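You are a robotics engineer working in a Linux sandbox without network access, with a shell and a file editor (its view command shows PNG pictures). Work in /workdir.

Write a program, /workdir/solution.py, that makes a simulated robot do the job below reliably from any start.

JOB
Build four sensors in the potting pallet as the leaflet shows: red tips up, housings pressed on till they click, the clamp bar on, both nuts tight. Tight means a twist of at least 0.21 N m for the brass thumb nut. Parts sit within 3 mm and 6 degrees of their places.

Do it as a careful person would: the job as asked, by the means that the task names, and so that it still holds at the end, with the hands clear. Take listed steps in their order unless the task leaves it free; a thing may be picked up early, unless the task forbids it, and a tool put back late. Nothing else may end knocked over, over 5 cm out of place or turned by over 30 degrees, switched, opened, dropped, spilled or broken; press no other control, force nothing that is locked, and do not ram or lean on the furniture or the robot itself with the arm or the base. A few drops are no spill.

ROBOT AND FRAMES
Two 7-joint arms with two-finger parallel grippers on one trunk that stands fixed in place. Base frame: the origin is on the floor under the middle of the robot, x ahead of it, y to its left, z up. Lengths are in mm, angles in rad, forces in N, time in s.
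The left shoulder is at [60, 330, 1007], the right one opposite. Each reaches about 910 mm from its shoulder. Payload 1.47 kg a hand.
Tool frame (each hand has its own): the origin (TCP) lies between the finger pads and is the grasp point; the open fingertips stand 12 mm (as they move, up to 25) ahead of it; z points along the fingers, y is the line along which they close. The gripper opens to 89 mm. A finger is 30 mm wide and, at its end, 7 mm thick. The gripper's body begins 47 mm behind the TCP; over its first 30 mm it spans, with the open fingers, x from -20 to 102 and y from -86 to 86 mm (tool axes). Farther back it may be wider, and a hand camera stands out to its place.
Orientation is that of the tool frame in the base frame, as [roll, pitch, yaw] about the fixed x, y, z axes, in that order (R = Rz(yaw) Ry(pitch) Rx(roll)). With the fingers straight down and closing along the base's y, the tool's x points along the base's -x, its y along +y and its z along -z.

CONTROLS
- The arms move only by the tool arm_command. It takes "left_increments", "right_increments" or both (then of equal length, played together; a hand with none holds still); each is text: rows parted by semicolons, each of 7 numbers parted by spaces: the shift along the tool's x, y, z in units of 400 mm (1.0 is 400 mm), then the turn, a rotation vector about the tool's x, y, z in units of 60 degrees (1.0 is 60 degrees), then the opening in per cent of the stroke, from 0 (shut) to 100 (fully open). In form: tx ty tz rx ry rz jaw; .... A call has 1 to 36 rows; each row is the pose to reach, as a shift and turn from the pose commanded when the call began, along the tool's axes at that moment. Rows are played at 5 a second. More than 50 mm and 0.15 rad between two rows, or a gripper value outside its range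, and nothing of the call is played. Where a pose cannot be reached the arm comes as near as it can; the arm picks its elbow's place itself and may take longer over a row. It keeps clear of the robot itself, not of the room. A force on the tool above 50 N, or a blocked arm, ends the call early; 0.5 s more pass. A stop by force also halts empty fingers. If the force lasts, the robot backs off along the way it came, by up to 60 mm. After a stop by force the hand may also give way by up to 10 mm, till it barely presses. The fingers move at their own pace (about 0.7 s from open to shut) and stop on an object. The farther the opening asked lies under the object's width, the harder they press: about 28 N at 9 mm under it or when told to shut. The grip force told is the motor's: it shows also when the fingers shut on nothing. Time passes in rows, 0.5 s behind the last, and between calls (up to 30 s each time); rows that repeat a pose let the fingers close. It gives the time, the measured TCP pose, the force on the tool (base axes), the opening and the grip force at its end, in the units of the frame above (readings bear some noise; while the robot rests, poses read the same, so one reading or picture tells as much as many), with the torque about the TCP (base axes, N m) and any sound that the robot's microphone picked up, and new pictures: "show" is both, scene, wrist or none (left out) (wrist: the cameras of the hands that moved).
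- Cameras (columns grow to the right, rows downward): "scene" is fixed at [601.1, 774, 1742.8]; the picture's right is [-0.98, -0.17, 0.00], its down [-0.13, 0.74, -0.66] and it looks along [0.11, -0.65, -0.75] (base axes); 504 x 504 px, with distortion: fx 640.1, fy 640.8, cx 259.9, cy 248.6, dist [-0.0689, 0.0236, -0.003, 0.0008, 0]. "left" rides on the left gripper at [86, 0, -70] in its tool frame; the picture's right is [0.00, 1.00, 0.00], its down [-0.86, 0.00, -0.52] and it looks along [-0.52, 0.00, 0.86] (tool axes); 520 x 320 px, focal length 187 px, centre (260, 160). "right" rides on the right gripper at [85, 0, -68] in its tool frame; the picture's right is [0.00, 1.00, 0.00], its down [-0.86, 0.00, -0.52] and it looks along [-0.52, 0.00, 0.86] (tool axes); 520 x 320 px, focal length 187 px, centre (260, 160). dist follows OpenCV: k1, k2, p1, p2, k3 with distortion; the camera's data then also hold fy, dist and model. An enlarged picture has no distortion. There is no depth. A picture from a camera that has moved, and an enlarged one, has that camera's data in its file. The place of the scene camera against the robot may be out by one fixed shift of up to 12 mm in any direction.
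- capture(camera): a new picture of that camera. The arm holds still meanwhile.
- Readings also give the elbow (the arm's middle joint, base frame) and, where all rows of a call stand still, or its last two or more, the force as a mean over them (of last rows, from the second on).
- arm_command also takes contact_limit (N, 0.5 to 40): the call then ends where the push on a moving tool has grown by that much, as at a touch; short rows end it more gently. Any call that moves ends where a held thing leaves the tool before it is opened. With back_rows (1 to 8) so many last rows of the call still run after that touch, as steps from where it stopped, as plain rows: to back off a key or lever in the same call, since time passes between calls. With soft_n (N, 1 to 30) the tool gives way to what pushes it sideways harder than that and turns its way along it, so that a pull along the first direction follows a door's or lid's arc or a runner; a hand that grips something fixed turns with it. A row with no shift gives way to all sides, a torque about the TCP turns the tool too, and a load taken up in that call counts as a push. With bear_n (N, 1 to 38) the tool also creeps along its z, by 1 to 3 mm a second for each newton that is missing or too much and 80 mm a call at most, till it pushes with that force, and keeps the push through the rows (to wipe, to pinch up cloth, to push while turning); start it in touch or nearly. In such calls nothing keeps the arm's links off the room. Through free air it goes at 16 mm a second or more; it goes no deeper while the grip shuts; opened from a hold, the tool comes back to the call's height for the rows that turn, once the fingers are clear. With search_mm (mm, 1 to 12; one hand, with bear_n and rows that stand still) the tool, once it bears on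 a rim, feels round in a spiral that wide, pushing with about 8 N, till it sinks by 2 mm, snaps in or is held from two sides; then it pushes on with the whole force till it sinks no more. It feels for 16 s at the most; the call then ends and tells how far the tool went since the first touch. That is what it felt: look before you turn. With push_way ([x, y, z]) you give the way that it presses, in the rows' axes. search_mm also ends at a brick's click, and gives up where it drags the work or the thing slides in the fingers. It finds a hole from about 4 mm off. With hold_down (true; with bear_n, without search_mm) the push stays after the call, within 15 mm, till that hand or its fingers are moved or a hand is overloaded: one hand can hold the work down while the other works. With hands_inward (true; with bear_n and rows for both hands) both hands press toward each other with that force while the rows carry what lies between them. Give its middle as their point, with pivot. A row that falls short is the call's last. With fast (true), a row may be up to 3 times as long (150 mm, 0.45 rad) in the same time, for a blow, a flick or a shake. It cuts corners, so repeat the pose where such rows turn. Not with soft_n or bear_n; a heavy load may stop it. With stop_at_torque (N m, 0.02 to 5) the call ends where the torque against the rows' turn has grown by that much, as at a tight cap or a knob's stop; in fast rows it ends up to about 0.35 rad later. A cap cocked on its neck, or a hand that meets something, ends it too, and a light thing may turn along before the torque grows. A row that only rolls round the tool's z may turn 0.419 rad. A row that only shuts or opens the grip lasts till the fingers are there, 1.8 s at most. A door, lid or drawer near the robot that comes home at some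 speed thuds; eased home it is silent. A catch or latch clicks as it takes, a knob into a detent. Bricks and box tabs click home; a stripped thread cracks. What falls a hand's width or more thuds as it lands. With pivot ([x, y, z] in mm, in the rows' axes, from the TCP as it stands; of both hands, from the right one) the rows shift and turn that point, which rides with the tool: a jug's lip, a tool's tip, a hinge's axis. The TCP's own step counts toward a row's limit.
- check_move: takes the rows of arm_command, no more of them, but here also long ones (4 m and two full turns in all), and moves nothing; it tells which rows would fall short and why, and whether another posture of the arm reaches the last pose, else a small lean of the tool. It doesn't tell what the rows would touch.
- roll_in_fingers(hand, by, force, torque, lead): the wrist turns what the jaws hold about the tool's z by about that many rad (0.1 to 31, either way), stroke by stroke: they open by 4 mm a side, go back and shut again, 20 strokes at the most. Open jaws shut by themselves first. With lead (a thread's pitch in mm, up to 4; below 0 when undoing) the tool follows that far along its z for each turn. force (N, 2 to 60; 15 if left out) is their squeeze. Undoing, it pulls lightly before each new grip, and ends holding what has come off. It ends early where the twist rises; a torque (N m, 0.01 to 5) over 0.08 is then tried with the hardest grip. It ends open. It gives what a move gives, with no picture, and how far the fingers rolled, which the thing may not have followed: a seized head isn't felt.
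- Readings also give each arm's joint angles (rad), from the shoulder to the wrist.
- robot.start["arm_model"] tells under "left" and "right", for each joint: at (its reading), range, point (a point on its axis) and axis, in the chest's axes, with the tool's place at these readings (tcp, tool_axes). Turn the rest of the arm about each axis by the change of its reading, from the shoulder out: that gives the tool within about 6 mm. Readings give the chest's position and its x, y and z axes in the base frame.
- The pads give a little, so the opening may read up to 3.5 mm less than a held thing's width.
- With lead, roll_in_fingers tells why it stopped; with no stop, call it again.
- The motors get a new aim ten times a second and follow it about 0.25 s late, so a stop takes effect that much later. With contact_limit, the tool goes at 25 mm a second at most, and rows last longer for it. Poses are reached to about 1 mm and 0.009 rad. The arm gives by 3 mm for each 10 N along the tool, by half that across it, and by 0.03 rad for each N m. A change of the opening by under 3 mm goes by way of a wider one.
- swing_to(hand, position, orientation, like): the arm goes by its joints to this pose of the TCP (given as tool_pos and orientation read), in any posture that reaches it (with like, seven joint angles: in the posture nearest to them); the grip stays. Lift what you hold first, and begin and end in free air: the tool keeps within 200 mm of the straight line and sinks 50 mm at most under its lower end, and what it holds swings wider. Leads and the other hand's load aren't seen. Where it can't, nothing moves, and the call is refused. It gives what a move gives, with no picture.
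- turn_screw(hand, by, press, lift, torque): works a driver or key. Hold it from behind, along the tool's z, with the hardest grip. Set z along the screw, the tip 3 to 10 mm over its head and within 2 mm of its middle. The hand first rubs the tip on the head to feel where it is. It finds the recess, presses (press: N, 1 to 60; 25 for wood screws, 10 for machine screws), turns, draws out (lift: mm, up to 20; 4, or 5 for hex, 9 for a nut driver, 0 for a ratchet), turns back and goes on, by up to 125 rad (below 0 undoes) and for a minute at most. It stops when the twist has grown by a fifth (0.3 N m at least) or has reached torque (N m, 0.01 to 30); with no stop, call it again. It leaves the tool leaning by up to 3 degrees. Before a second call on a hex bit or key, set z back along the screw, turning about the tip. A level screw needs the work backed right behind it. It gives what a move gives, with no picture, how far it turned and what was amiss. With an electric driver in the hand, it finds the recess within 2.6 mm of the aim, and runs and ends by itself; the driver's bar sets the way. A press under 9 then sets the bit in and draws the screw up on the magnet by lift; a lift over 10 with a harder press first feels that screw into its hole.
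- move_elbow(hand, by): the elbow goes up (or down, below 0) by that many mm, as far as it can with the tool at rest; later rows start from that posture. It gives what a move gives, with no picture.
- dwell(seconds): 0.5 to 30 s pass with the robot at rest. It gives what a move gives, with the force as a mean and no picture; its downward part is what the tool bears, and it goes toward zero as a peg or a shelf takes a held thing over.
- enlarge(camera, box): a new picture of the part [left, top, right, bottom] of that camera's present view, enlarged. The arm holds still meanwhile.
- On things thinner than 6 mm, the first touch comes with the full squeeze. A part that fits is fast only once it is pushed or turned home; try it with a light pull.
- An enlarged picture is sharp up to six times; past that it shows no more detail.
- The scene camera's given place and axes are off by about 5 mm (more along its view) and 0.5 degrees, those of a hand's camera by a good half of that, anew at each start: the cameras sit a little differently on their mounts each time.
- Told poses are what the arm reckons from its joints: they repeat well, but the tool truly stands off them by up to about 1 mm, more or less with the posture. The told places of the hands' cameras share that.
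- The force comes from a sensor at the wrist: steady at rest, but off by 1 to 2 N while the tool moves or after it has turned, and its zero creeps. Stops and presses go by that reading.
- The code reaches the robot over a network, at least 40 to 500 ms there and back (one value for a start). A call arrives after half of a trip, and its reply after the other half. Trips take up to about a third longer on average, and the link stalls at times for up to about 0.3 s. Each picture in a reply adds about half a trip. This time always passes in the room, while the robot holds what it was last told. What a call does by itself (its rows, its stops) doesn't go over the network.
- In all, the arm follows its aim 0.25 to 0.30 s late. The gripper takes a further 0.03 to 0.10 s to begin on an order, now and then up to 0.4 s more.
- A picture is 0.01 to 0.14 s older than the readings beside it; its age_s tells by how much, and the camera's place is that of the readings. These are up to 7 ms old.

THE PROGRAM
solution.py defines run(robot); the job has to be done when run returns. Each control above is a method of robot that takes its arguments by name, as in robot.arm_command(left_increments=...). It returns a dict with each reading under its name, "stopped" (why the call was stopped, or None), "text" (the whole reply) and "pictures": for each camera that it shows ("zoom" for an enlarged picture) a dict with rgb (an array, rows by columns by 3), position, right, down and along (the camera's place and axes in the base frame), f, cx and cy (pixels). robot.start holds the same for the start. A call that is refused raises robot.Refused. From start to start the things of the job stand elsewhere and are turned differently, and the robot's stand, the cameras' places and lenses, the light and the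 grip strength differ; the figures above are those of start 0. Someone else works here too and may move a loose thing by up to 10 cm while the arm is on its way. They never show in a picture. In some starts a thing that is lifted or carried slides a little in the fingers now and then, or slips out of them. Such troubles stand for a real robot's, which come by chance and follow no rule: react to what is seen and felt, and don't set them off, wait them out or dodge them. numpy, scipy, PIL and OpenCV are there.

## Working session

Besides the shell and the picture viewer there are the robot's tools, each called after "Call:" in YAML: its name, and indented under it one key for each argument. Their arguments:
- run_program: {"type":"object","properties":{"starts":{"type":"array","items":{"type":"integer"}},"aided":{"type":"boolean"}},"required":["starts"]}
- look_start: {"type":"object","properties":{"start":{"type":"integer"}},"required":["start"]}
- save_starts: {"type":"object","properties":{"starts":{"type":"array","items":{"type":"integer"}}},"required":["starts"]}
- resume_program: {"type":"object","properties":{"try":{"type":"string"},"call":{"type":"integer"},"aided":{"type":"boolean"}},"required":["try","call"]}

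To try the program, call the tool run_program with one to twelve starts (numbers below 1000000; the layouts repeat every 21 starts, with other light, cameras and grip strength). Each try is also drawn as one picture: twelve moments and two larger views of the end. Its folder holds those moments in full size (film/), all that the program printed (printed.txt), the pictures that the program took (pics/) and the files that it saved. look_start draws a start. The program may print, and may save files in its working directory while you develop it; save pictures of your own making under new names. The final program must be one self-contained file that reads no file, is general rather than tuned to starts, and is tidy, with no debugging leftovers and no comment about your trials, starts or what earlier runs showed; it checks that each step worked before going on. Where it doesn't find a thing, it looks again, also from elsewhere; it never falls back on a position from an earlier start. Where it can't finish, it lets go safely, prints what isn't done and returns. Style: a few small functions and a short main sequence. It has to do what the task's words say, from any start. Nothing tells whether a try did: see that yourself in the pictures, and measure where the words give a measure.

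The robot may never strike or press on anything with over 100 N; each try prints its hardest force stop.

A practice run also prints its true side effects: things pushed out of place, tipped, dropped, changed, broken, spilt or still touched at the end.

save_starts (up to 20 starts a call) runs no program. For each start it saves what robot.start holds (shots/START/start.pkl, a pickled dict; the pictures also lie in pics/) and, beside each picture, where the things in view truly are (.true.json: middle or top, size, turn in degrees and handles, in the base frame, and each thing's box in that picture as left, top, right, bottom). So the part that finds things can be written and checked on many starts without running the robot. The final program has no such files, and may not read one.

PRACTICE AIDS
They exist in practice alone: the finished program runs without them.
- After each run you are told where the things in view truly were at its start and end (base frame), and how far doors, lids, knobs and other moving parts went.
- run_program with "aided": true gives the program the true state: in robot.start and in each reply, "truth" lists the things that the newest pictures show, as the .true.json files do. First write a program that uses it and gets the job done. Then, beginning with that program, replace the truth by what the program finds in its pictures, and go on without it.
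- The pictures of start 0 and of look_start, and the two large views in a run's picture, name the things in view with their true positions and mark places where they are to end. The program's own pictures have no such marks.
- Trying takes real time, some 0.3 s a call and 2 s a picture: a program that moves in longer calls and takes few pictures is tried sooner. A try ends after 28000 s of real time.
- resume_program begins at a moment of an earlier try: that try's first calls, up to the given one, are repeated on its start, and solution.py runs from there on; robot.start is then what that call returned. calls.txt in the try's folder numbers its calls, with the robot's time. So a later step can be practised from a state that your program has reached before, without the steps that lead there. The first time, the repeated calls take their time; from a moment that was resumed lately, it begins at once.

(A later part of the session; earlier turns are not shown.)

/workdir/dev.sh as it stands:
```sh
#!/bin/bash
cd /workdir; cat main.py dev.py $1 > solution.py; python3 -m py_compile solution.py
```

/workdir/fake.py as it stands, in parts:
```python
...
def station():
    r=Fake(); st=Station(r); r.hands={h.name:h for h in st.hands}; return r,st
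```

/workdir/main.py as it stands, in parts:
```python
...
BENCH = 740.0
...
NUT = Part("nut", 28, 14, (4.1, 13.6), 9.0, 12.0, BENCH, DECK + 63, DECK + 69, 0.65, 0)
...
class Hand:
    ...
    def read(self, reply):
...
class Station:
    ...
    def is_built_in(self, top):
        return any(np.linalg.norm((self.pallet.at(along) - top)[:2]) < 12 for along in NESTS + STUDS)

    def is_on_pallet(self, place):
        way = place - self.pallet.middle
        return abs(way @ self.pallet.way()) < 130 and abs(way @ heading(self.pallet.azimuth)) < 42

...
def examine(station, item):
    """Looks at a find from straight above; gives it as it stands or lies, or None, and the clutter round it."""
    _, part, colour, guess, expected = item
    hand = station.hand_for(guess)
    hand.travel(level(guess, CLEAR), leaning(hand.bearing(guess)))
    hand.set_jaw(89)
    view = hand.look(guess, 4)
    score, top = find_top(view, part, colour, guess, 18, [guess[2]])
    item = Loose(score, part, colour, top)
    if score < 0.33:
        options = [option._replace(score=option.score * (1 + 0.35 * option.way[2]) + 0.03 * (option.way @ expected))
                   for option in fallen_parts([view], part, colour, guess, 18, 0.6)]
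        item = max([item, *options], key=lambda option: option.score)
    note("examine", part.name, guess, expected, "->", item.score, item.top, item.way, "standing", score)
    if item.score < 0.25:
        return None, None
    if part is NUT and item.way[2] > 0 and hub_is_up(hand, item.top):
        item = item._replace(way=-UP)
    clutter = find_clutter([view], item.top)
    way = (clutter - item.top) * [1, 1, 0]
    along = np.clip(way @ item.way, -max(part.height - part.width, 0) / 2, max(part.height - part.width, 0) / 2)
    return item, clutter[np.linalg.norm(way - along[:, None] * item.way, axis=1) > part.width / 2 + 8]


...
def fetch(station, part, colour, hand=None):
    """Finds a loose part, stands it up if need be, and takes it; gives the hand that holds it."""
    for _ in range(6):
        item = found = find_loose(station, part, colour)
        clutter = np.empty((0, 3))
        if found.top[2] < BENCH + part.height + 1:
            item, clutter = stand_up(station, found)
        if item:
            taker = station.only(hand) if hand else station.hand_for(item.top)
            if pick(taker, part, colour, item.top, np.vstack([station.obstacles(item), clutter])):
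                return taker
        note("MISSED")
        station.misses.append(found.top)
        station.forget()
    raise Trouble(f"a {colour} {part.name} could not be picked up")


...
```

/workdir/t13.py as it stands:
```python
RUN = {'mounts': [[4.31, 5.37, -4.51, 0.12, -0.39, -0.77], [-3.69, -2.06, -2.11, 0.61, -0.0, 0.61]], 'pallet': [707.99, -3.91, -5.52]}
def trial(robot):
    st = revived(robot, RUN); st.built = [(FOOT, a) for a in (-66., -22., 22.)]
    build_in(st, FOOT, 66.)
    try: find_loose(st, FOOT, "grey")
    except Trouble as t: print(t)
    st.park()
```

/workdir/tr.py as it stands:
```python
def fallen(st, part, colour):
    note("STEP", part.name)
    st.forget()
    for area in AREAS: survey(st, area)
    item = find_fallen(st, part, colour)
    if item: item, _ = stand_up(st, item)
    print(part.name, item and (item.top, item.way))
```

```bash
cd /workdir && cut -c1-170 runs/033_start14/log.txt | grep -v "spot" | head -70
```

```text
[1 t276 v-1]   >> arm_command stopped in row 1 (left hand): the held thing left the tool; the commanded pose is now the measured one
[8 t284 v1] survey (680, 285) corr:1.11@629,259,745 corr:1.10@612,300,745 corr:1.09@646,218,745 corr:1.07@595,340,745
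[13 t297 v3] survey (610, 0) nutb:1.06@596,-25,740 nutb:1.06@590,64,740
[19 t311 v5] survey (680, -285) houy:1.35@717,-354,748 houy:1.28@718,-225,748 houb:1.26@718,-268,748 houb:1.21@718,-311,748 coiy:1.10@659,-311,748 coib:1.09@661,-223,748 
[22 t323 v6] examine foot [ 778.66 -199.71  760.  ] [0. 0. 1.] -> 0.18 [ 765.05 -206.8   760.  ] [0. 1. 0.] standing 0.15
[22 t323 v6] MISSED
[28 t334 v8] survey (680, 285) corr:1.14@646,218,745 corr:1.11@612,300,745 corr:1.11@595,341,745 corr:1.09@629,259,745
[33 t348 v10] survey (610, 0) nutb:1.08@597,-25,740 nutb:1.07@590,64,740
[39 t363 v12] survey (680, -285) houy:1.32@716,-354,748 houy:1.30@718,-226,748 houb:1.25@718,-269,748 houb:1.15@717,-311,748 coiy:1.09@659,-311,748 coiy:1.07@660,-267,748
[39 t363 v12] fallen? 0.66 [700.8  194.74 760.  ] [-0. -0. -1.]
[43 t388 v13] examine foot [700.8  194.74 760.  ] [0. 0. 0.] -> 0.39 [700.98 195.14 760.  ] [-0. -0. -1.] standing 0.09
[46 t391 v14] examine foot [700.98 195.14 760.  ] [-0. -0. -1.] -> 0.43 [701.11 195.48 760.  ] [-0. -0. -1.] standing 0.08
[46 t391 v14] grip -14.24 left [701.11 195.48 741.  ] [180. -35. -70.] carry
[50 t406 v14] touched [ 0.41 -0.24  2.29] [ 0.4 -1.4  0.1] [-0.61  1.    0.83  1.68 -0.17  0.5  -1.2 ]
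[52 t409 v14] gripped 26.00 [701.66 195.36 744.49] [-0.1  0.  -0.1] 28.20
[59 t432 v14] set down [ 0.7  -0.03  3.6 ] [0.1 0.2 0.3] 26.00 [-0.73  0.81  0.94  2.13 -0.05  0.36 -1.38]
[66 t443 v15] examine foot [575. 145. 760.] [-0.  0. -1.] -> 0.50 [575.37 145.08 760.  ] [-0. -0. -1.] standing 0.10
[66 t443 v15] grip 13.45 left [572.55 146.1  741.  ] [180. -55. -20.] tip
[70 t457 v15] touched [ 0.36  0.12 -0.76] [ 0.2 -0.1  0.2] [ 0.36  0.72 -0.02  2.49 -0.01 -1.02  0.02]
[72 t460 v15] gripped 26.00 [573.24 146.52 741.35] [ 0.  -0.1  0.2] 28.10
[79 t480 v15] set down [ 0.07 -0.14 16.62] [-0.3  0.3  0.2] 26.00 [ 0.42  0.89  0.21  1.35 -0.61  1.41 -0.58]
[86 t493 v16] examine foot [576.29 136.09 760.  ] [-0.14  0.99  0.  ] -> 0.36 [585.16 137.47 760.  ] [-0.1   0.99  0.  ] standing 0.14
[86 t493 v16] grip 10.06 left [584.53 143.43 741.  ] [-180.  -55.  -84.] tip
[90 t509 v16] touched [-0.03 -0.6  -0.85] [-0.1  0.1  0.4] [-0.14  1.11  0.04  1.38 -2.02 -1.08  0.76]
[92 t512 v16] gripped 25.60 [584.8  142.73 741.05] [-0.2 -0.1  0.3] 27.40
[99 t534 v16] set down [ 0.04 -0.31 16.78] [-0.1  0.2  0.4] 25.60 [ 0.42  0.89  0.22  1.35 -0.62  1.42 -0.58]
[106 t546 v17] examine foot [576.72 133.12 760.  ] [0. 0. 1.] -> 0.58 [576.21 131.92 760.  ] [0. 0. 1.] standing 0.58
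[109 t550 v18] pick foot grey 0.63 [576.15 131.87 760.  ] [-0.06 -0.05  0.  ] 0.00
[112 t558 v18] gripped 25.60 [576.47 131.19 747.09] [0.3 0.  1. ] 27.40
[116 t564 v19] pallet 8 [707.76  -5.83 760.  ] -5.63 0.11
[119 t570 v20] in hand foot 0.63 [-0.35 -0.23  0.  ] 25.60
[121 t575 v20] lowered 2.80 [-0.4  0.3 -0.6] False
[121 t575 v20] JAM 2.80
[124 t583 v20] lowered -0.60 [-0.4  0.1  0.1] False
[128 t588 v21] seen foot 0.38 [-0.23 -0.33  0.  ]
[128 t588 v21] fallen? 0.66 [700.8  194.74 760.  ] [-0. -0. -1.]
[132 t605 v22] examine foot [700.8  194.74 760.  ] [0. 0. 0.] -> 0.15 [686.78 190.56 760.  ] [0.87 0.5  0.  ] standing 0.04
[132 t605 v22] fallen? 0.27 [ 638.89 -198.91  760.  ] [-0. -0. -1.]
[136 t613 v23] examine foot [ 638.89 -198.91  760.  ] [0. 0. 0.] -> 0.17 [ 636.87 -207.56  760.  ] [1. 0. 0.] standing 0.08
[136 t613 v23] fallen? 0.25 [ 638.6  -367.87  760.  ] [-0. -0. -1.]
[139 t618 v24] examine foot [ 638.6  -367.87  760.  ] [0. 0. 0.] -> 0.18 [ 637.37 -355.09  760.  ] [-0.1  -0.99  0.  ] standing 0.07
[139 t618 v24] fallen? 0.25 [725.47 232.46 760.  ] [-0. -0. -1.]
[143 t625 v25] examine foot [725.47 232.46 760.  ] [0. 0. 0.] -> 0.18 [724.89 234.42 760.  ] [-0.91 -0.41  0.  ] standing 0.08
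[143 t625 v25] fallen? 0.25 [629.34 193.7  760.  ] [-0. -0. -1.]
[146 t629 v26] examine foot [629.34 193.7  760.  ] [0. 0. 0.] -> 0.17 [629.87 193.59 760.  ] [0.95 0.31 0.  ] standing 0.08
[146 t629 v26] fallen? 0.24 [566.36 347.8  760.  ] [-0. -0. -1.]
[149 t633 v27] examine foot [566.36 347.8  760.  ] [0. 0. 0.] -> 0.17 [566.   346.73 760.  ] [0.91 0.41 0.  ] standing 0.08
[154 t640 v29] survey (680, 285) corr:1.13@645,219,745 corr:1.11@628,259,745 corr:1.11@595,341,745 corr:1.10@611,300,745
[159 t653 v31] survey (830, 150) foog:0.52@718,26,762
[164 t668 v33] survey (660, 540)
[169 t683 v35] survey (610, 0) nutb:1.08@590,64,740 nutb:1.07@597,-26,740
[175 t699 v37] survey (830, -150) foog:0.56@865,-38,740 foog:0.54@829,-205,740
```

```bash
cd /workdir && python3 - <<'E'
s=open('main.py').read()
def rep(a,b,n=1):
    global s
    assert s.count(a)==n,(s.count(a),a)
    s=s.replace(a,b)
rep('''    if item.score < 0.25:
        return None, None
''','''    if item.score < 0.25 or station.is_built_in(item.top):
        return None, None
''')
rep('''        if found.top[2] < BENCH + part.height + 1:
''','''        if part is NUT or abs(found.top[2] - part.height - part.tray) > 1 or station.is_on_pallet(found.top):
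''')
open('main.py','w').write(s)
E
cp main.py main_v6.py; ./dev.sh; cat sumlog.py
```

```text
import sys,re,glob
pat = re.compile(r"MISSED|JAM|AGAIN|harder|>>|Traceback|Refused|wring|bar |Stopped|LYING|NOTE")
for run in sys.argv[1:]:
  for d in sorted(glob.glob(f'runs/{run}*')):
    L=open(d+'/log.txt').read().split('\n'); print('==',d); step=''; last=None
    for l in L:
        if 'STEP' in l: step=l.split('STEP')[1]
        if pat.search(l) and not re.search('heard: snap|torque grew',l):
            l=l.replace('; the commanded pose is now the measured one','').replace('arm_command ','')
            print(step if step!=last else '', l[:230]); last=step
```

Call:
run_program:
  starts: [17,18,20,33,34,35]

```text
start 17: the program ran to its end; ended at 1412 s after 689 calls; force stops 0; side effects: none; picture: runs/034_start17/film.png
truly, at the start (base frame, mm): potting pallet middle [734.0, 1.0, 784.0], turned -95.0 degrees; sensor foot middle [741.0, 361.0, 772.0], turned -69.0 degrees; red-tipped core middle [687.0, 339.0, 765.0], turned -69.0 degrees; yellow coil middle [678.0, -283.0, 759.0], turned -62.0 degrees; sensor foot middle [757.0, 320.0, 772.0], turned -69.0 degrees; red-tipped core middle [703.0, 298.0, 765.0], turned -69.0 degrees; blue coil middle [658.0, -244.0, 759.0], turned -62.0 degrees; sensor foot middle [773.0, 279.0, 772.0], turned -69.0 degrees; red-tipped core middle [719.0, 257.0, 765.0], turned -69.0 degrees; blue coil middle [719.0, -361.0, 759.0], turned -62.0 degrees; sensor foot middle [789.0, 238.0, 772.0], turned -69.0 degrees; red-tipped core middle [735.0, 217.0, 765.0], turned -69.0 degrees; yellow coil middle [699.0, -322.0, 759.0], turned -62.0 degrees; clamp bar middle [865.0, 0.0, 756.0], turned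 -95.0 degrees; yellow sensor housing middle [771.0, -334.0, 773.0], turned -62.0 degrees; blue sensor housing middle [750.0, -295.0, 773.0], turned -62.0 degrees
truly, at the end (base frame, mm): potting pallet middle [734.0, 1.0, 784.0], turned -95.0 degrees; sensor foot middle [736.0, 23.0, 764.0], turned -98.0 degrees; red-tipped core middle [740.0, 67.0, 782.0], turned -90.0 degrees; yellow coil middle [741.0, 68.0, 785.0], turned -36.0 degrees; sensor foot middle [733.0, -20.0, 764.0], turned -115.0 degrees; red-tipped core middle [729.0, -64.0, 782.0], turned -107.0 degrees; blue coil middle [737.0, 24.0, 785.0], turned -43.0 degrees; sensor foot middle [729.0, -64.0, 764.0], turned -122.0 degrees; red-tipped core middle [733.0, -21.0, 782.0], turned -100.0 degrees; sensor foot middle [740.0, 67.0, 764.0], turned -58.0 degrees; red-tipped core middle [736.0, 24.0, 782.0], turned -83.0 degrees; clamp bar middle [734.0, 1.0, 811.0], turned -95.0 degrees; yellow sensor housing middle [740.0, 67.0, 794.0], turned -67.0 degrees; blue sensor housing middle [733.0, -20.0, 794.0], turned -50.0 degrees; blue sensor housing middle [736.0, 23.0, 794.0], turned -73.0 degrees; yellow sensor housing middle [729.0, -64.0, 794.0], turned -65.0 degrees
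nut tightened to 0.34 N m
nut tightened to 0.34 N m
Done.

start 18: the program ran to its end; ended at 1487 s after 710 calls; force stops 0; side effects: none; picture: runs/034_start18/film.png
truly, at the start (base frame, mm): potting pallet middle [714.0, 14.0, 784.0], turned -92.0 degrees; sensor foot middle [750.0, 364.0, 772.0], turned -83.0 degrees; red-tipped core middle [693.0, 356.0, 765.0], turned -83.0 degrees; yellow coil middle [683.0, -279.0, 759.0], turned -97.0 degrees; sensor foot middle [756.0, 320.0, 772.0], turned -83.0 degrees; red-tipped core middle [698.0, 313.0, 765.0], turned -83.0 degrees; blue coil middle [688.0, -235.0, 759.0], turned -97.0 degrees; sensor foot middle [762.0, 276.0, 772.0], turned -83.0 degrees; red-tipped core middle [704.0, 269.0, 765.0], turned -83.0 degrees; blue coil middle [672.0, -366.0, 759.0], turned -97.0 degrees; sensor foot middle [767.0, 233.0, 772.0], turned -83.0 degrees; red-tipped core middle [710.0, 225.0, 765.0], turned -83.0 degrees; yellow coil middle [677.0, -322.0, 759.0], turned -97.0 degrees; clamp bar middle [850.0, -80.0, 756.0], turned -97.0 degrees; yellow sensor housing middle [730.0, -373.0, 773.0], turned -97.0 degrees; blue sensor housing middle [735.0, -329.0, 773.0], turned -97.0 degrees
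truly, at the end (base frame, mm): potting pallet middle [715.0, 14.0, 784.0], turned -91.0 degrees; sensor foot middle [716.0, 36.0, 764.0], turned -109.0 degrees; sensor foot middle [715.0, -7.0, 764.0], turned -118.0 degrees; sensor foot middle [714.0, -51.0, 764.0], turned -123.0 degrees; sensor foot middle [717.0, 80.0, 764.0], turned -90.0 degrees; red-tipped core middle [716.0, 36.0, 782.0], turned -98.0 degrees; clamp bar middle [715.0, 14.0, 811.0], turned -92.0 degrees; yellow sensor housing middle [714.0, -51.0, 794.0], turned -85.0 degrees; blue sensor housing middle [715.0, -7.0, 794.0], turned -65.0 degrees; blue sensor housing middle [716.0, 36.0, 794.0], turned -66.0 degrees; yellow sensor housing middle [717.0, 80.0, 794.0], turned -50.0 degrees; brass thumb nut middle [717.0, 122.0, 822.0], turned -74.0 degrees; brass thumb nut middle [712.0, -94.0, 822.0], turned -95.0 degrees; kit board middle [708.0, -304.0, 744.0], turned -97.0 degrees; kit board middle [729.0, 294.0, 751.0], turned -83.0 degrees
nut tightened to 0.34 N m
nut tightened to 0.29 N m
Done.

start 20: the program ran to its end; ended at 677 s after 431 calls; force stops 0; side effects: none; picture: runs/034_start20/film.png
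truly, at the start (base frame, mm): potting pallet middle [723.0, 2.0, 784.0], turned -81.0 degrees; sensor foot middle [725.0, 369.0, 772.0], turned -82.0 degrees; red-tipped core middle [668.0, 361.0, 765.0], turned -82.0 degrees; yellow coil middle [679.0, -259.0, 759.0], turned -110.0 degrees; sensor foot middle [731.0, 326.0, 772.0], turned -82.0 degrees; red-tipped core middle [674.0, 317.0, 765.0], turned -82.0 degrees; blue coil middle [694.0, -218.0, 759.0], turned -110.0 degrees; sensor foot middle [738.0, 282.0, 772.0], turned -82.0 degrees; red-tipped core middle [680.0, 274.0, 765.0], turned -82.0 degrees; blue coil middle [648.0, -342.0, 759.0], turned -110.0 degrees; sensor foot middle [744.0, 239.0, 772.0], turned -82.0 degrees; red-tipped core middle [686.0, 230.0, 765.0], turned -82.0 degrees; yellow coil middle [663.0, -301.0, 759.0], turned -110.0 degrees; clamp bar middle [874.0, -62.0, 756.0], turned -103.0 degrees; yellow sensor housing middle [703.0, -362.0, 773.0], turned -110.0 degrees; blue sensor housing middle [718.0, -321.0, 773.0], turned -110.0 degrees
truly, at the end (base frame, mm): potting pallet middle [723.0, 2.0, 784.0], turned -81.0 degrees; sensor foot middle [719.0, 23.0, 764.0], turned -121.0 degrees; red-tipped core middle [713.0, 67.0, 782.0], turned -96.0 degrees; yellow coil middle [713.0, 66.0, 785.0], turned -85.0 degrees; sensor foot middle [713.0, 67.0, 764.0], turned -83.0 degrees; red-tipped core middle [726.0, -20.0, 782.0], turned -109.0 degrees; blue coil middle [726.0, -21.0, 785.0], turned -95.0 degrees; sensor foot middle [726.0, -20.0, 764.0], turned -105.0 degrees; red-tipped core middle [733.0, -63.0, 782.0], turned -107.0 degrees; blue coil middle [719.0, 23.0, 785.0], turned -81.0 degrees; sensor foot middle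 [733.0, -63.0, 764.0], turned -111.0 degrees; red-tipped core middle [719.0, 23.0, 782.0], turned -98.0 degrees; yellow coil middle [733.0, -64.0, 785.0], turned -91.0 degrees; clamp bar middle [874.0, -62.0, 756.0], turned -103.0 degrees; yellow sensor housing middle [733.0, -63.0, 794.0], turned -86.0 degrees; blue sensor housing middle [726.0, -20.0, 794.0], turned -61.0 degrees
Stopped: the clamp bar lies out of reach. Not done: clamp bar, fitting nut 1, fitting nut 2, tightening nut 1, tightening nut 2.

start 33: the program ran to its end; ended at 1090 s after 597 calls; force stops 0; side effects: none; picture: runs/034_start33/film.png
truly, at the start (base frame, mm): potting pallet middle [732.0, 13.0, 784.0], turned -84.0 degrees; sensor foot middle [681.0, 334.0, 772.0], turned -88.0 degrees; red-tipped core middle [623.0, 332.0, 765.0], turned -88.0 degrees; yellow coil middle [580.0, -245.0, 759.0], turned -96.0 degrees; sensor foot middle [682.0, 290.0, 772.0], turned -88.0 degrees; red-tipped core middle [625.0, 288.0, 765.0], turned -88.0 degrees; blue coil middle [584.0, -201.0, 759.0], turned -96.0 degrees; sensor foot middle [684.0, 246.0, 772.0], turned -88.0 degrees; red-tipped core middle [626.0, 244.0, 765.0], turned -88.0 degrees; blue coil middle [571.0, -333.0, 759.0], turned -96.0 degrees; sensor foot middle [685.0, 202.0, 772.0], turned -88.0 degrees; red-tipped core middle [627.0, 200.0, 765.0], turned -88.0 degrees; yellow coil middle [575.0, -289.0, 759.0], turned -96.0 degrees; clamp bar middle [839.0, -58.0, 756.0], turned -90.0 degrees; yellow sensor housing middle [629.0, -338.0, 773.0], turned -96.0 degrees; blue sensor housing middle [633.0, -295.0, 773.0], turned -96.0 degrees
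truly, at the end (base frame, mm): potting pallet middle [732.0, 13.0, 784.0], turned -84.0 degrees; sensor foot middle [726.0, 78.0, 764.0], turned -100.0 degrees; red-tipped core middle [729.0, 35.0, 782.0], turned -109.0 degrees; yellow coil middle [739.0, -53.0, 785.0], turned -83.0 degrees; sensor foot middle [730.0, 35.0, 764.0], turned -92.0 degrees; red-tipped core middle [735.0, -9.0, 782.0], turned -108.0 degrees; blue coil middle [735.0, -9.0, 785.0], turned -83.0 degrees; sensor foot middle [739.0, -52.0, 764.0], turned -110.0 degrees; red-tipped core middle [726.0, 79.0, 782.0], turned -95.0 degrees; sensor foot middle [734.0, -9.0, 764.0], turned -103.0 degrees; red-tipped core middle [739.0, -53.0, 782.0], turned -105.0 degrees; yellow coil middle [726.0, 79.0, 785.0], turned -69.0 degrees; clamp bar middle [838.0, -43.0, 756.0], turned -95.0 degrees; yellow sensor housing middle [739.0, -52.0, 794.0], turned -78.0 degrees; blue sensor housing middle [730.0, 35.0, 794.0], turned -65.0 degrees; blue sensor housing middle [734.0, -9.0, 794.0], turned -78.0 degrees
Stopped: the clamp bar did not go on. Not done: clamp bar, fitting nut 1, fitting nut 2, tightening nut 1, tightening nut 2.

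start 34: the program ran to its end; ended at 1547 s after 789 calls; force stops 0; side effects: none; picture: runs/034_start34/film.png
truly, at the start (base frame, mm): potting pallet middle [749.0, 13.0, 784.0], turned -83.0 degrees; sensor foot middle [675.0, 348.0, 772.0], turned -90.0 degrees; red-tipped core middle [617.0, 348.0, 765.0], turned -90.0 degrees; yellow coil middle [652.0, -271.0, 759.0], turned -78.0 degrees; sensor foot middle [675.0, 304.0, 772.0], turned -90.0 degrees; red-tipped core middle [617.0, 304.0, 765.0], turned -90.0 degrees; blue coil middle [643.0, -228.0, 759.0], turned -78.0 degrees; sensor foot middle [675.0, 260.0, 772.0], turned -90.0 degrees; red-tipped core middle [617.0, 260.0, 765.0], turned -90.0 degrees; blue coil middle [670.0, -358.0, 759.0], turned -78.0 degrees; sensor foot middle [675.0, 216.0, 772.0], turned -90.0 degrees; red-tipped core middle [617.0, 216.0, 765.0], turned -90.0 degrees; yellow coil middle [661.0, -315.0, 759.0], turned -78.0 degrees; clamp bar middle [857.0, 25.0, 756.0], turned -89.0 degrees; yellow sensor housing middle [727.0, -346.0, 773.0], turned -78.0 degrees; blue sensor housing middle [718.0, -303.0, 773.0], turned -78.0 degrees
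truly, at the end (base frame, mm): potting pallet middle [748.0, 13.0, 784.0], turned -84.0 degrees; sensor foot middle [755.0, -53.0, 764.0], turned -137.0 degrees; red-tipped core middle [751.0, -9.0, 782.0], turned -118.0 degrees; yellow coil middle [742.0, 79.0, 785.0], turned -62.0 degrees; sensor foot middle [742.0, 79.0, 764.0], turned -102.0 degrees; red-tipped core middle [755.0, -52.0, 782.0], turned -133.0 degrees; blue coil middle [746.0, 35.0, 785.0], turned -75.0 degrees; sensor foot middle [746.0, 35.0, 764.0], turned -112.0 degrees; red-tipped core middle [742.0, 79.0, 782.0], turned -107.0 degrees; blue coil middle [751.0, -9.0, 785.0], turned -52.0 degrees; sensor foot middle [751.0, -9.0, 764.0], turned -106.0 degrees; red-tipped core middle [746.0, 35.0, 782.0], turned -117.0 degrees; yellow coil middle [755.0, -52.0, 785.0], turned -83.0 degrees; clamp bar middle [748.0, 13.0, 811.0], turned -84.0 degrees; yellow sensor housing middle [742.0, 79.0, 794.0], turned -68.0 degrees; blue sensor housing middle [751.0, -9.0, 794.0], turned -57.0 degrees
nut tightened to 0.30 N m
nut tightened to 0.39 N m
Done.

start 35: the program ran to its end; ended at 1376 s after 726 calls; force stops 0; side effects: none; picture: runs/034_start35/film.png
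truly, at the start (base frame, mm): potting pallet middle [707.0, -6.0, 784.0], turned -96.0 degrees; sensor foot middle [649.0, 362.0, 772.0], turned -68.0 degrees; red-tipped core middle [595.0, 340.0, 765.0], turned -68.0 degrees; yellow coil middle [661.0, -267.0, 759.0], turned -90.0 degrees; sensor foot middle [665.0, 322.0, 772.0], turned -68.0 degrees; red-tipped core middle [612.0, 300.0, 765.0], turned -68.0 degrees; blue coil middle [661.0, -223.0, 759.0], turned -90.0 degrees; sensor foot middle [682.0, 281.0, 772.0], turned -68.0 degrees; red-tipped core middle [629.0, 259.0, 765.0], turned -68.0 degrees; blue coil middle [661.0, -355.0, 759.0], turned -90.0 degrees; sensor foot middle [699.0, 240.0, 772.0], turned -68.0 degrees; red-tipped core middle [645.0, 218.0, 765.0], turned -68.0 degrees; yellow coil middle [661.0, -311.0, 759.0], turned -90.0 degrees; clamp bar middle [824.0, -116.0, 756.0], turned -102.0 degrees; yellow sensor housing middle [719.0, -355.0, 773.0], turned -90.0 degrees; blue sensor housing middle [719.0, -311.0, 773.0], turned -90.0 degrees
truly, at the end (base frame, mm): potting pallet middle [708.0, -6.0, 784.0], turned -95.0 degrees; sensor foot middle [702.0, -71.0, 764.0], turned -103.0 degrees; red-tipped core middle [706.0, -27.0, 782.0], turned -97.0 degrees; yellow coil middle [714.0, 60.0, 785.0], turned -64.0 degrees; sensor foot middle [714.0, 60.0, 764.0], turned -83.0 degrees; red-tipped core middle [714.0, 60.0, 782.0], turned -86.0 degrees; blue coil middle [711.0, 17.0, 785.0], turned -73.0 degrees; sensor foot middle [706.0, -27.0, 764.0], turned -107.0 degrees; red-tipped core middle [710.0, 17.0, 782.0], turned -86.0 degrees; blue coil middle [707.0, -27.0, 785.0], turned -62.0 degrees; sensor foot middle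 [710.0, 16.0, 764.0], turned -86.0 degrees; red-tipped core middle [702.0, -71.0, 782.0], turned -87.0 degrees; yellow coil middle [703.0, -71.0, 785.0], turned -79.0 degrees; clamp bar middle [708.0, -6.0, 811.0], turned -95.0 degrees; yellow sensor housing middle [714.0, 60.0, 794.0], turned -17.0 degrees; blue sensor housing middle [706.0, -27.0, 794.0], turned -76.0 degrees
nut tightened to 0.29 N m
nut tightened to 0.32 N m
Done.
```

```bash
cd /workdir; python3 sumlog.py 034_start17 034_start18 034_start34 034_start35 | cut -c1-150 | grep -v "wring\|bar "; for r in 20 33; do echo == $r; python3 sumlog.py 034_start$r | grep -v "bar " | cut -c1-150; sed -n '/STEP clamp/,$p' runs/034_start$r/log.txt | cut -c1-220 | head -70; done
```

```text
== runs/034_start17
 foot 3 [111 t188 v19] MISSED
 foot 2 [154 t267 v28] JAM 2.99
 housing 3 [414 t728 v78] JAM 2.62
 housing 4 [438 t772 v82] JAM 3.94
== runs/034_start18
 foot 4 [90 t156 v15] MISSED
 core 1 [259 t450 v48] JAM 6.98
 housing 1 [373 t671 v70] harder 790.60 [ 0.1 -0.2 -0.1] False
 [374 t672 v70] harder 789.91 [-0.7 -0.3  2.5] False
 [375 t674 v70] harder 788.80 [-2.4 -1.4  5. ] True
 housing 3 [420 t760 v78] JAM 2.69
 fitting nut 1 [524 t970 v96] JAM 3.40
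== runs/034_start34
 foot 3 [117 t188 v21] JAM 3.54
 foot 2 [140 t228 v25] JAM 3.40
 foot 1 [164 t271 v29] JAM 3.20
 housing 1 [358 t618 v67] JAM 3.40
 housing 2 [383 t661 v71] JAM 3.30
 housing 4 [427 t738 v79] JAM 25.72
 [430 t748 v79] JAM 4.32
 fitting nut 2 [584 t1141 v99] JAM 3.90
== runs/034_start35
 foot 4 [97 t149 v17] JAM 2.97
 coil 1 [259 t414 v49] MISSED
== 20
== runs/034_start20
[418 t658 v80] STEP clamp bar
[423 t664 v81] pallet 4 [722.48   2.42 760.  ] 8.87 0.30
[429 t673 v82] pallet 4 [723.23   1.59 760.  ] 8.68 0.42
[431 t677 v82] bar 12 [875.2  -61.96 758.32] -13.04 -0.62 1.37
[431 t677 v82] pinch right 47.35 [ 843.61 -183.06  744.  ] [-162.81  -28.88  -21.54]
== 33
== runs/034_start33
 foot 3 [113 t196 v21] JAM 3.90
 foot 2 [136 t238 v25] JAM 4.71
 core 1 [241 t420 v45] JAM 7.71
[423 t757 v80] STEP clamp bar
[429 t767 v81] pallet 4 [733.26  15.05 760.  ] 5.29 0.08
[435 t776 v82] pallet 6 [731.82  12.24 760.  ] 5.41 0.54
[437 t779 v82] bar 12 [840.05 -58.09 756.34] -0.86 -1.52 2.51
[441 t784 v83] pallet 7 [732.25  14.09 760.  ] 5.30 0.34
[447 t794 v84] pallet 6 [731.39  12.15 760.  ] 5.44 0.55
[449 t798 v84] bar 11 [840.46 -60.43 754.61] -0.96 -1.48 1.36
[449 t798 v84] pinch left 9.60 [839.11  66.61 741.2 ] [180.   -30.    -0.96]
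[449 t798 v84] pinch right 60.63 [ 834.91 -185.46  741.72] [-162.81  -28.88   -9.46]
[468 t842 v85] pallet 4 [733.3   13.73 760.  ] 5.28 0.17
[468 t842 v85] bar edge [-6.0, -6.0, -6.0, -6.0]
[472 t849 v86] pallet 6 [732.69  15.06 760.  ] 5.41 0.45
[478 t859 v87] pallet 6 [731.76  12.31 760.  ] 5.42 0.49
[480 t863 v87] bar 12 [839.19 -54.06 755.71] -2.36 -1.45 2.64
[484 t867 v88] pallet 7 [732.49  14.43 760.  ] 5.39 0.28
[490 t876 v89] pallet 6 [731.28  12.12 760.  ] 5.47 0.64
[492 t879 v89] bar 10 [840.64 -57.   752.15] -3.07 -3.07 1.73
[492 t879 v89] pinch left 15.28 [843.97  70.   741.2 ] [180.   -30.    -3.07]
[492 t879 v89] pinch right 57.65 [ 830.49 -181.74  742.58] [-162.81  -28.88  -11.57]
[511 t924 v90] pallet 4 [733.81  13.65 760.  ] 5.20 0.33
[511 t924 v90] bar edge [-6.0, -6.0, -6.0, -6.0]
[515 t929 v91] pallet 6 [732.87  14.98 760.  ] 5.42 0.37
[521 t939 v92] pallet 6 [731.75  12.06 760.  ] 5.40 0.59
[523 t944 v92] bar 12 [839.02 -49.05 755.8 ] -3.57 -1.57 3.00
[527 t948 v93] pallet 7 [732.3   14.55 760.  ] 5.35 0.27
[533 t958 v94] pallet 6 [731.26  12.21 760.  ] 5.53 0.61
[535 t962 v94] bar 11 [840.01 -51.26 753.55] -3.63 -1.69 1.82
[535 t962 v94] pinch left 17.94 [844.58  75.71 741.2 ] [180.   -30.    -3.63]
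[535 t962 v94] pinch right 53.22 [ 828.64 -175.89  741.2 ] [-162.81  -28.88  -12.12]
[554 t1008 v95] pallet 4 [733.72  13.7  760.  ] 5.32 0.22
[554 t1008 v95] bar edge [-6.0, -6.0, -6.0, -6.0]
[558 t1014 v96] pallet 6 [733.03  15.01 760.  ] 5.31 0.53
[564 t1025 v97] pallet 6 [731.39  12.15 760.  ] 5.43 0.57
[566 t1029 v97] bar 12 [839.46 -43.84 756.61] -4.50 -1.36 2.88
[570 t1035 v98] pallet 7 [732.21  14.53 760.  ] 5.31 0.31
[576 t1043 v99] pallet 6 [731.25  11.85 760.  ] 5.54 0.50
[578 t1047 v99] bar 10 [840.5  -45.96 753.48] -5.46 -3.00 1.93
[578 t1047 v99] pinch left 21.17 [849.14  80.8  741.2 ] [180.   -30.    -5.46]
[578 t1047 v99] pinch right 47.64 [ 825.14 -170.16  743.77] [-162.81  -28.88  -13.96]
[597 t1090 v100] pallet 4 [734.    13.78 760.  ] 5.28 0.23
[597 t1090 v100] bar edge [-6.0, -6.0, -6.0, -6.0]
```

```bash
cd /workdir && wc -l main.py && ls
```

```text
1307 main.py
__pycache__
a1.py
a2.py
a3.py
base.py
clear.py
clear2.py
clear3.py
clear4.py
dev.py
dev.sh
dips.py
e1.py
e2.py
e3.py
e4.py
e5.py
e6.py
f1.py
f2.py
f3.py
f4.py
f5.py
f6.py
f7.py
fake.py
geo.py
kin.py
layouts.pkl
main.py
main_ik.py
main_v1.py
main_v2.py
main_v3.py
main_v4.py
main_v5.py
main_v6.py
mk.sh
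mont.py
off.py
ov.py
pics
reach.py
runs
rv.py
shots
solution.py
start0
sumlog.py
t1.py
t10.py
t11.py
t12.py
t13.py
t2.py
t3.py
t4.py
t5.py
t6.py
t7.py
t8.py
t9.py
tab.py
tr.py
vis0.py
```

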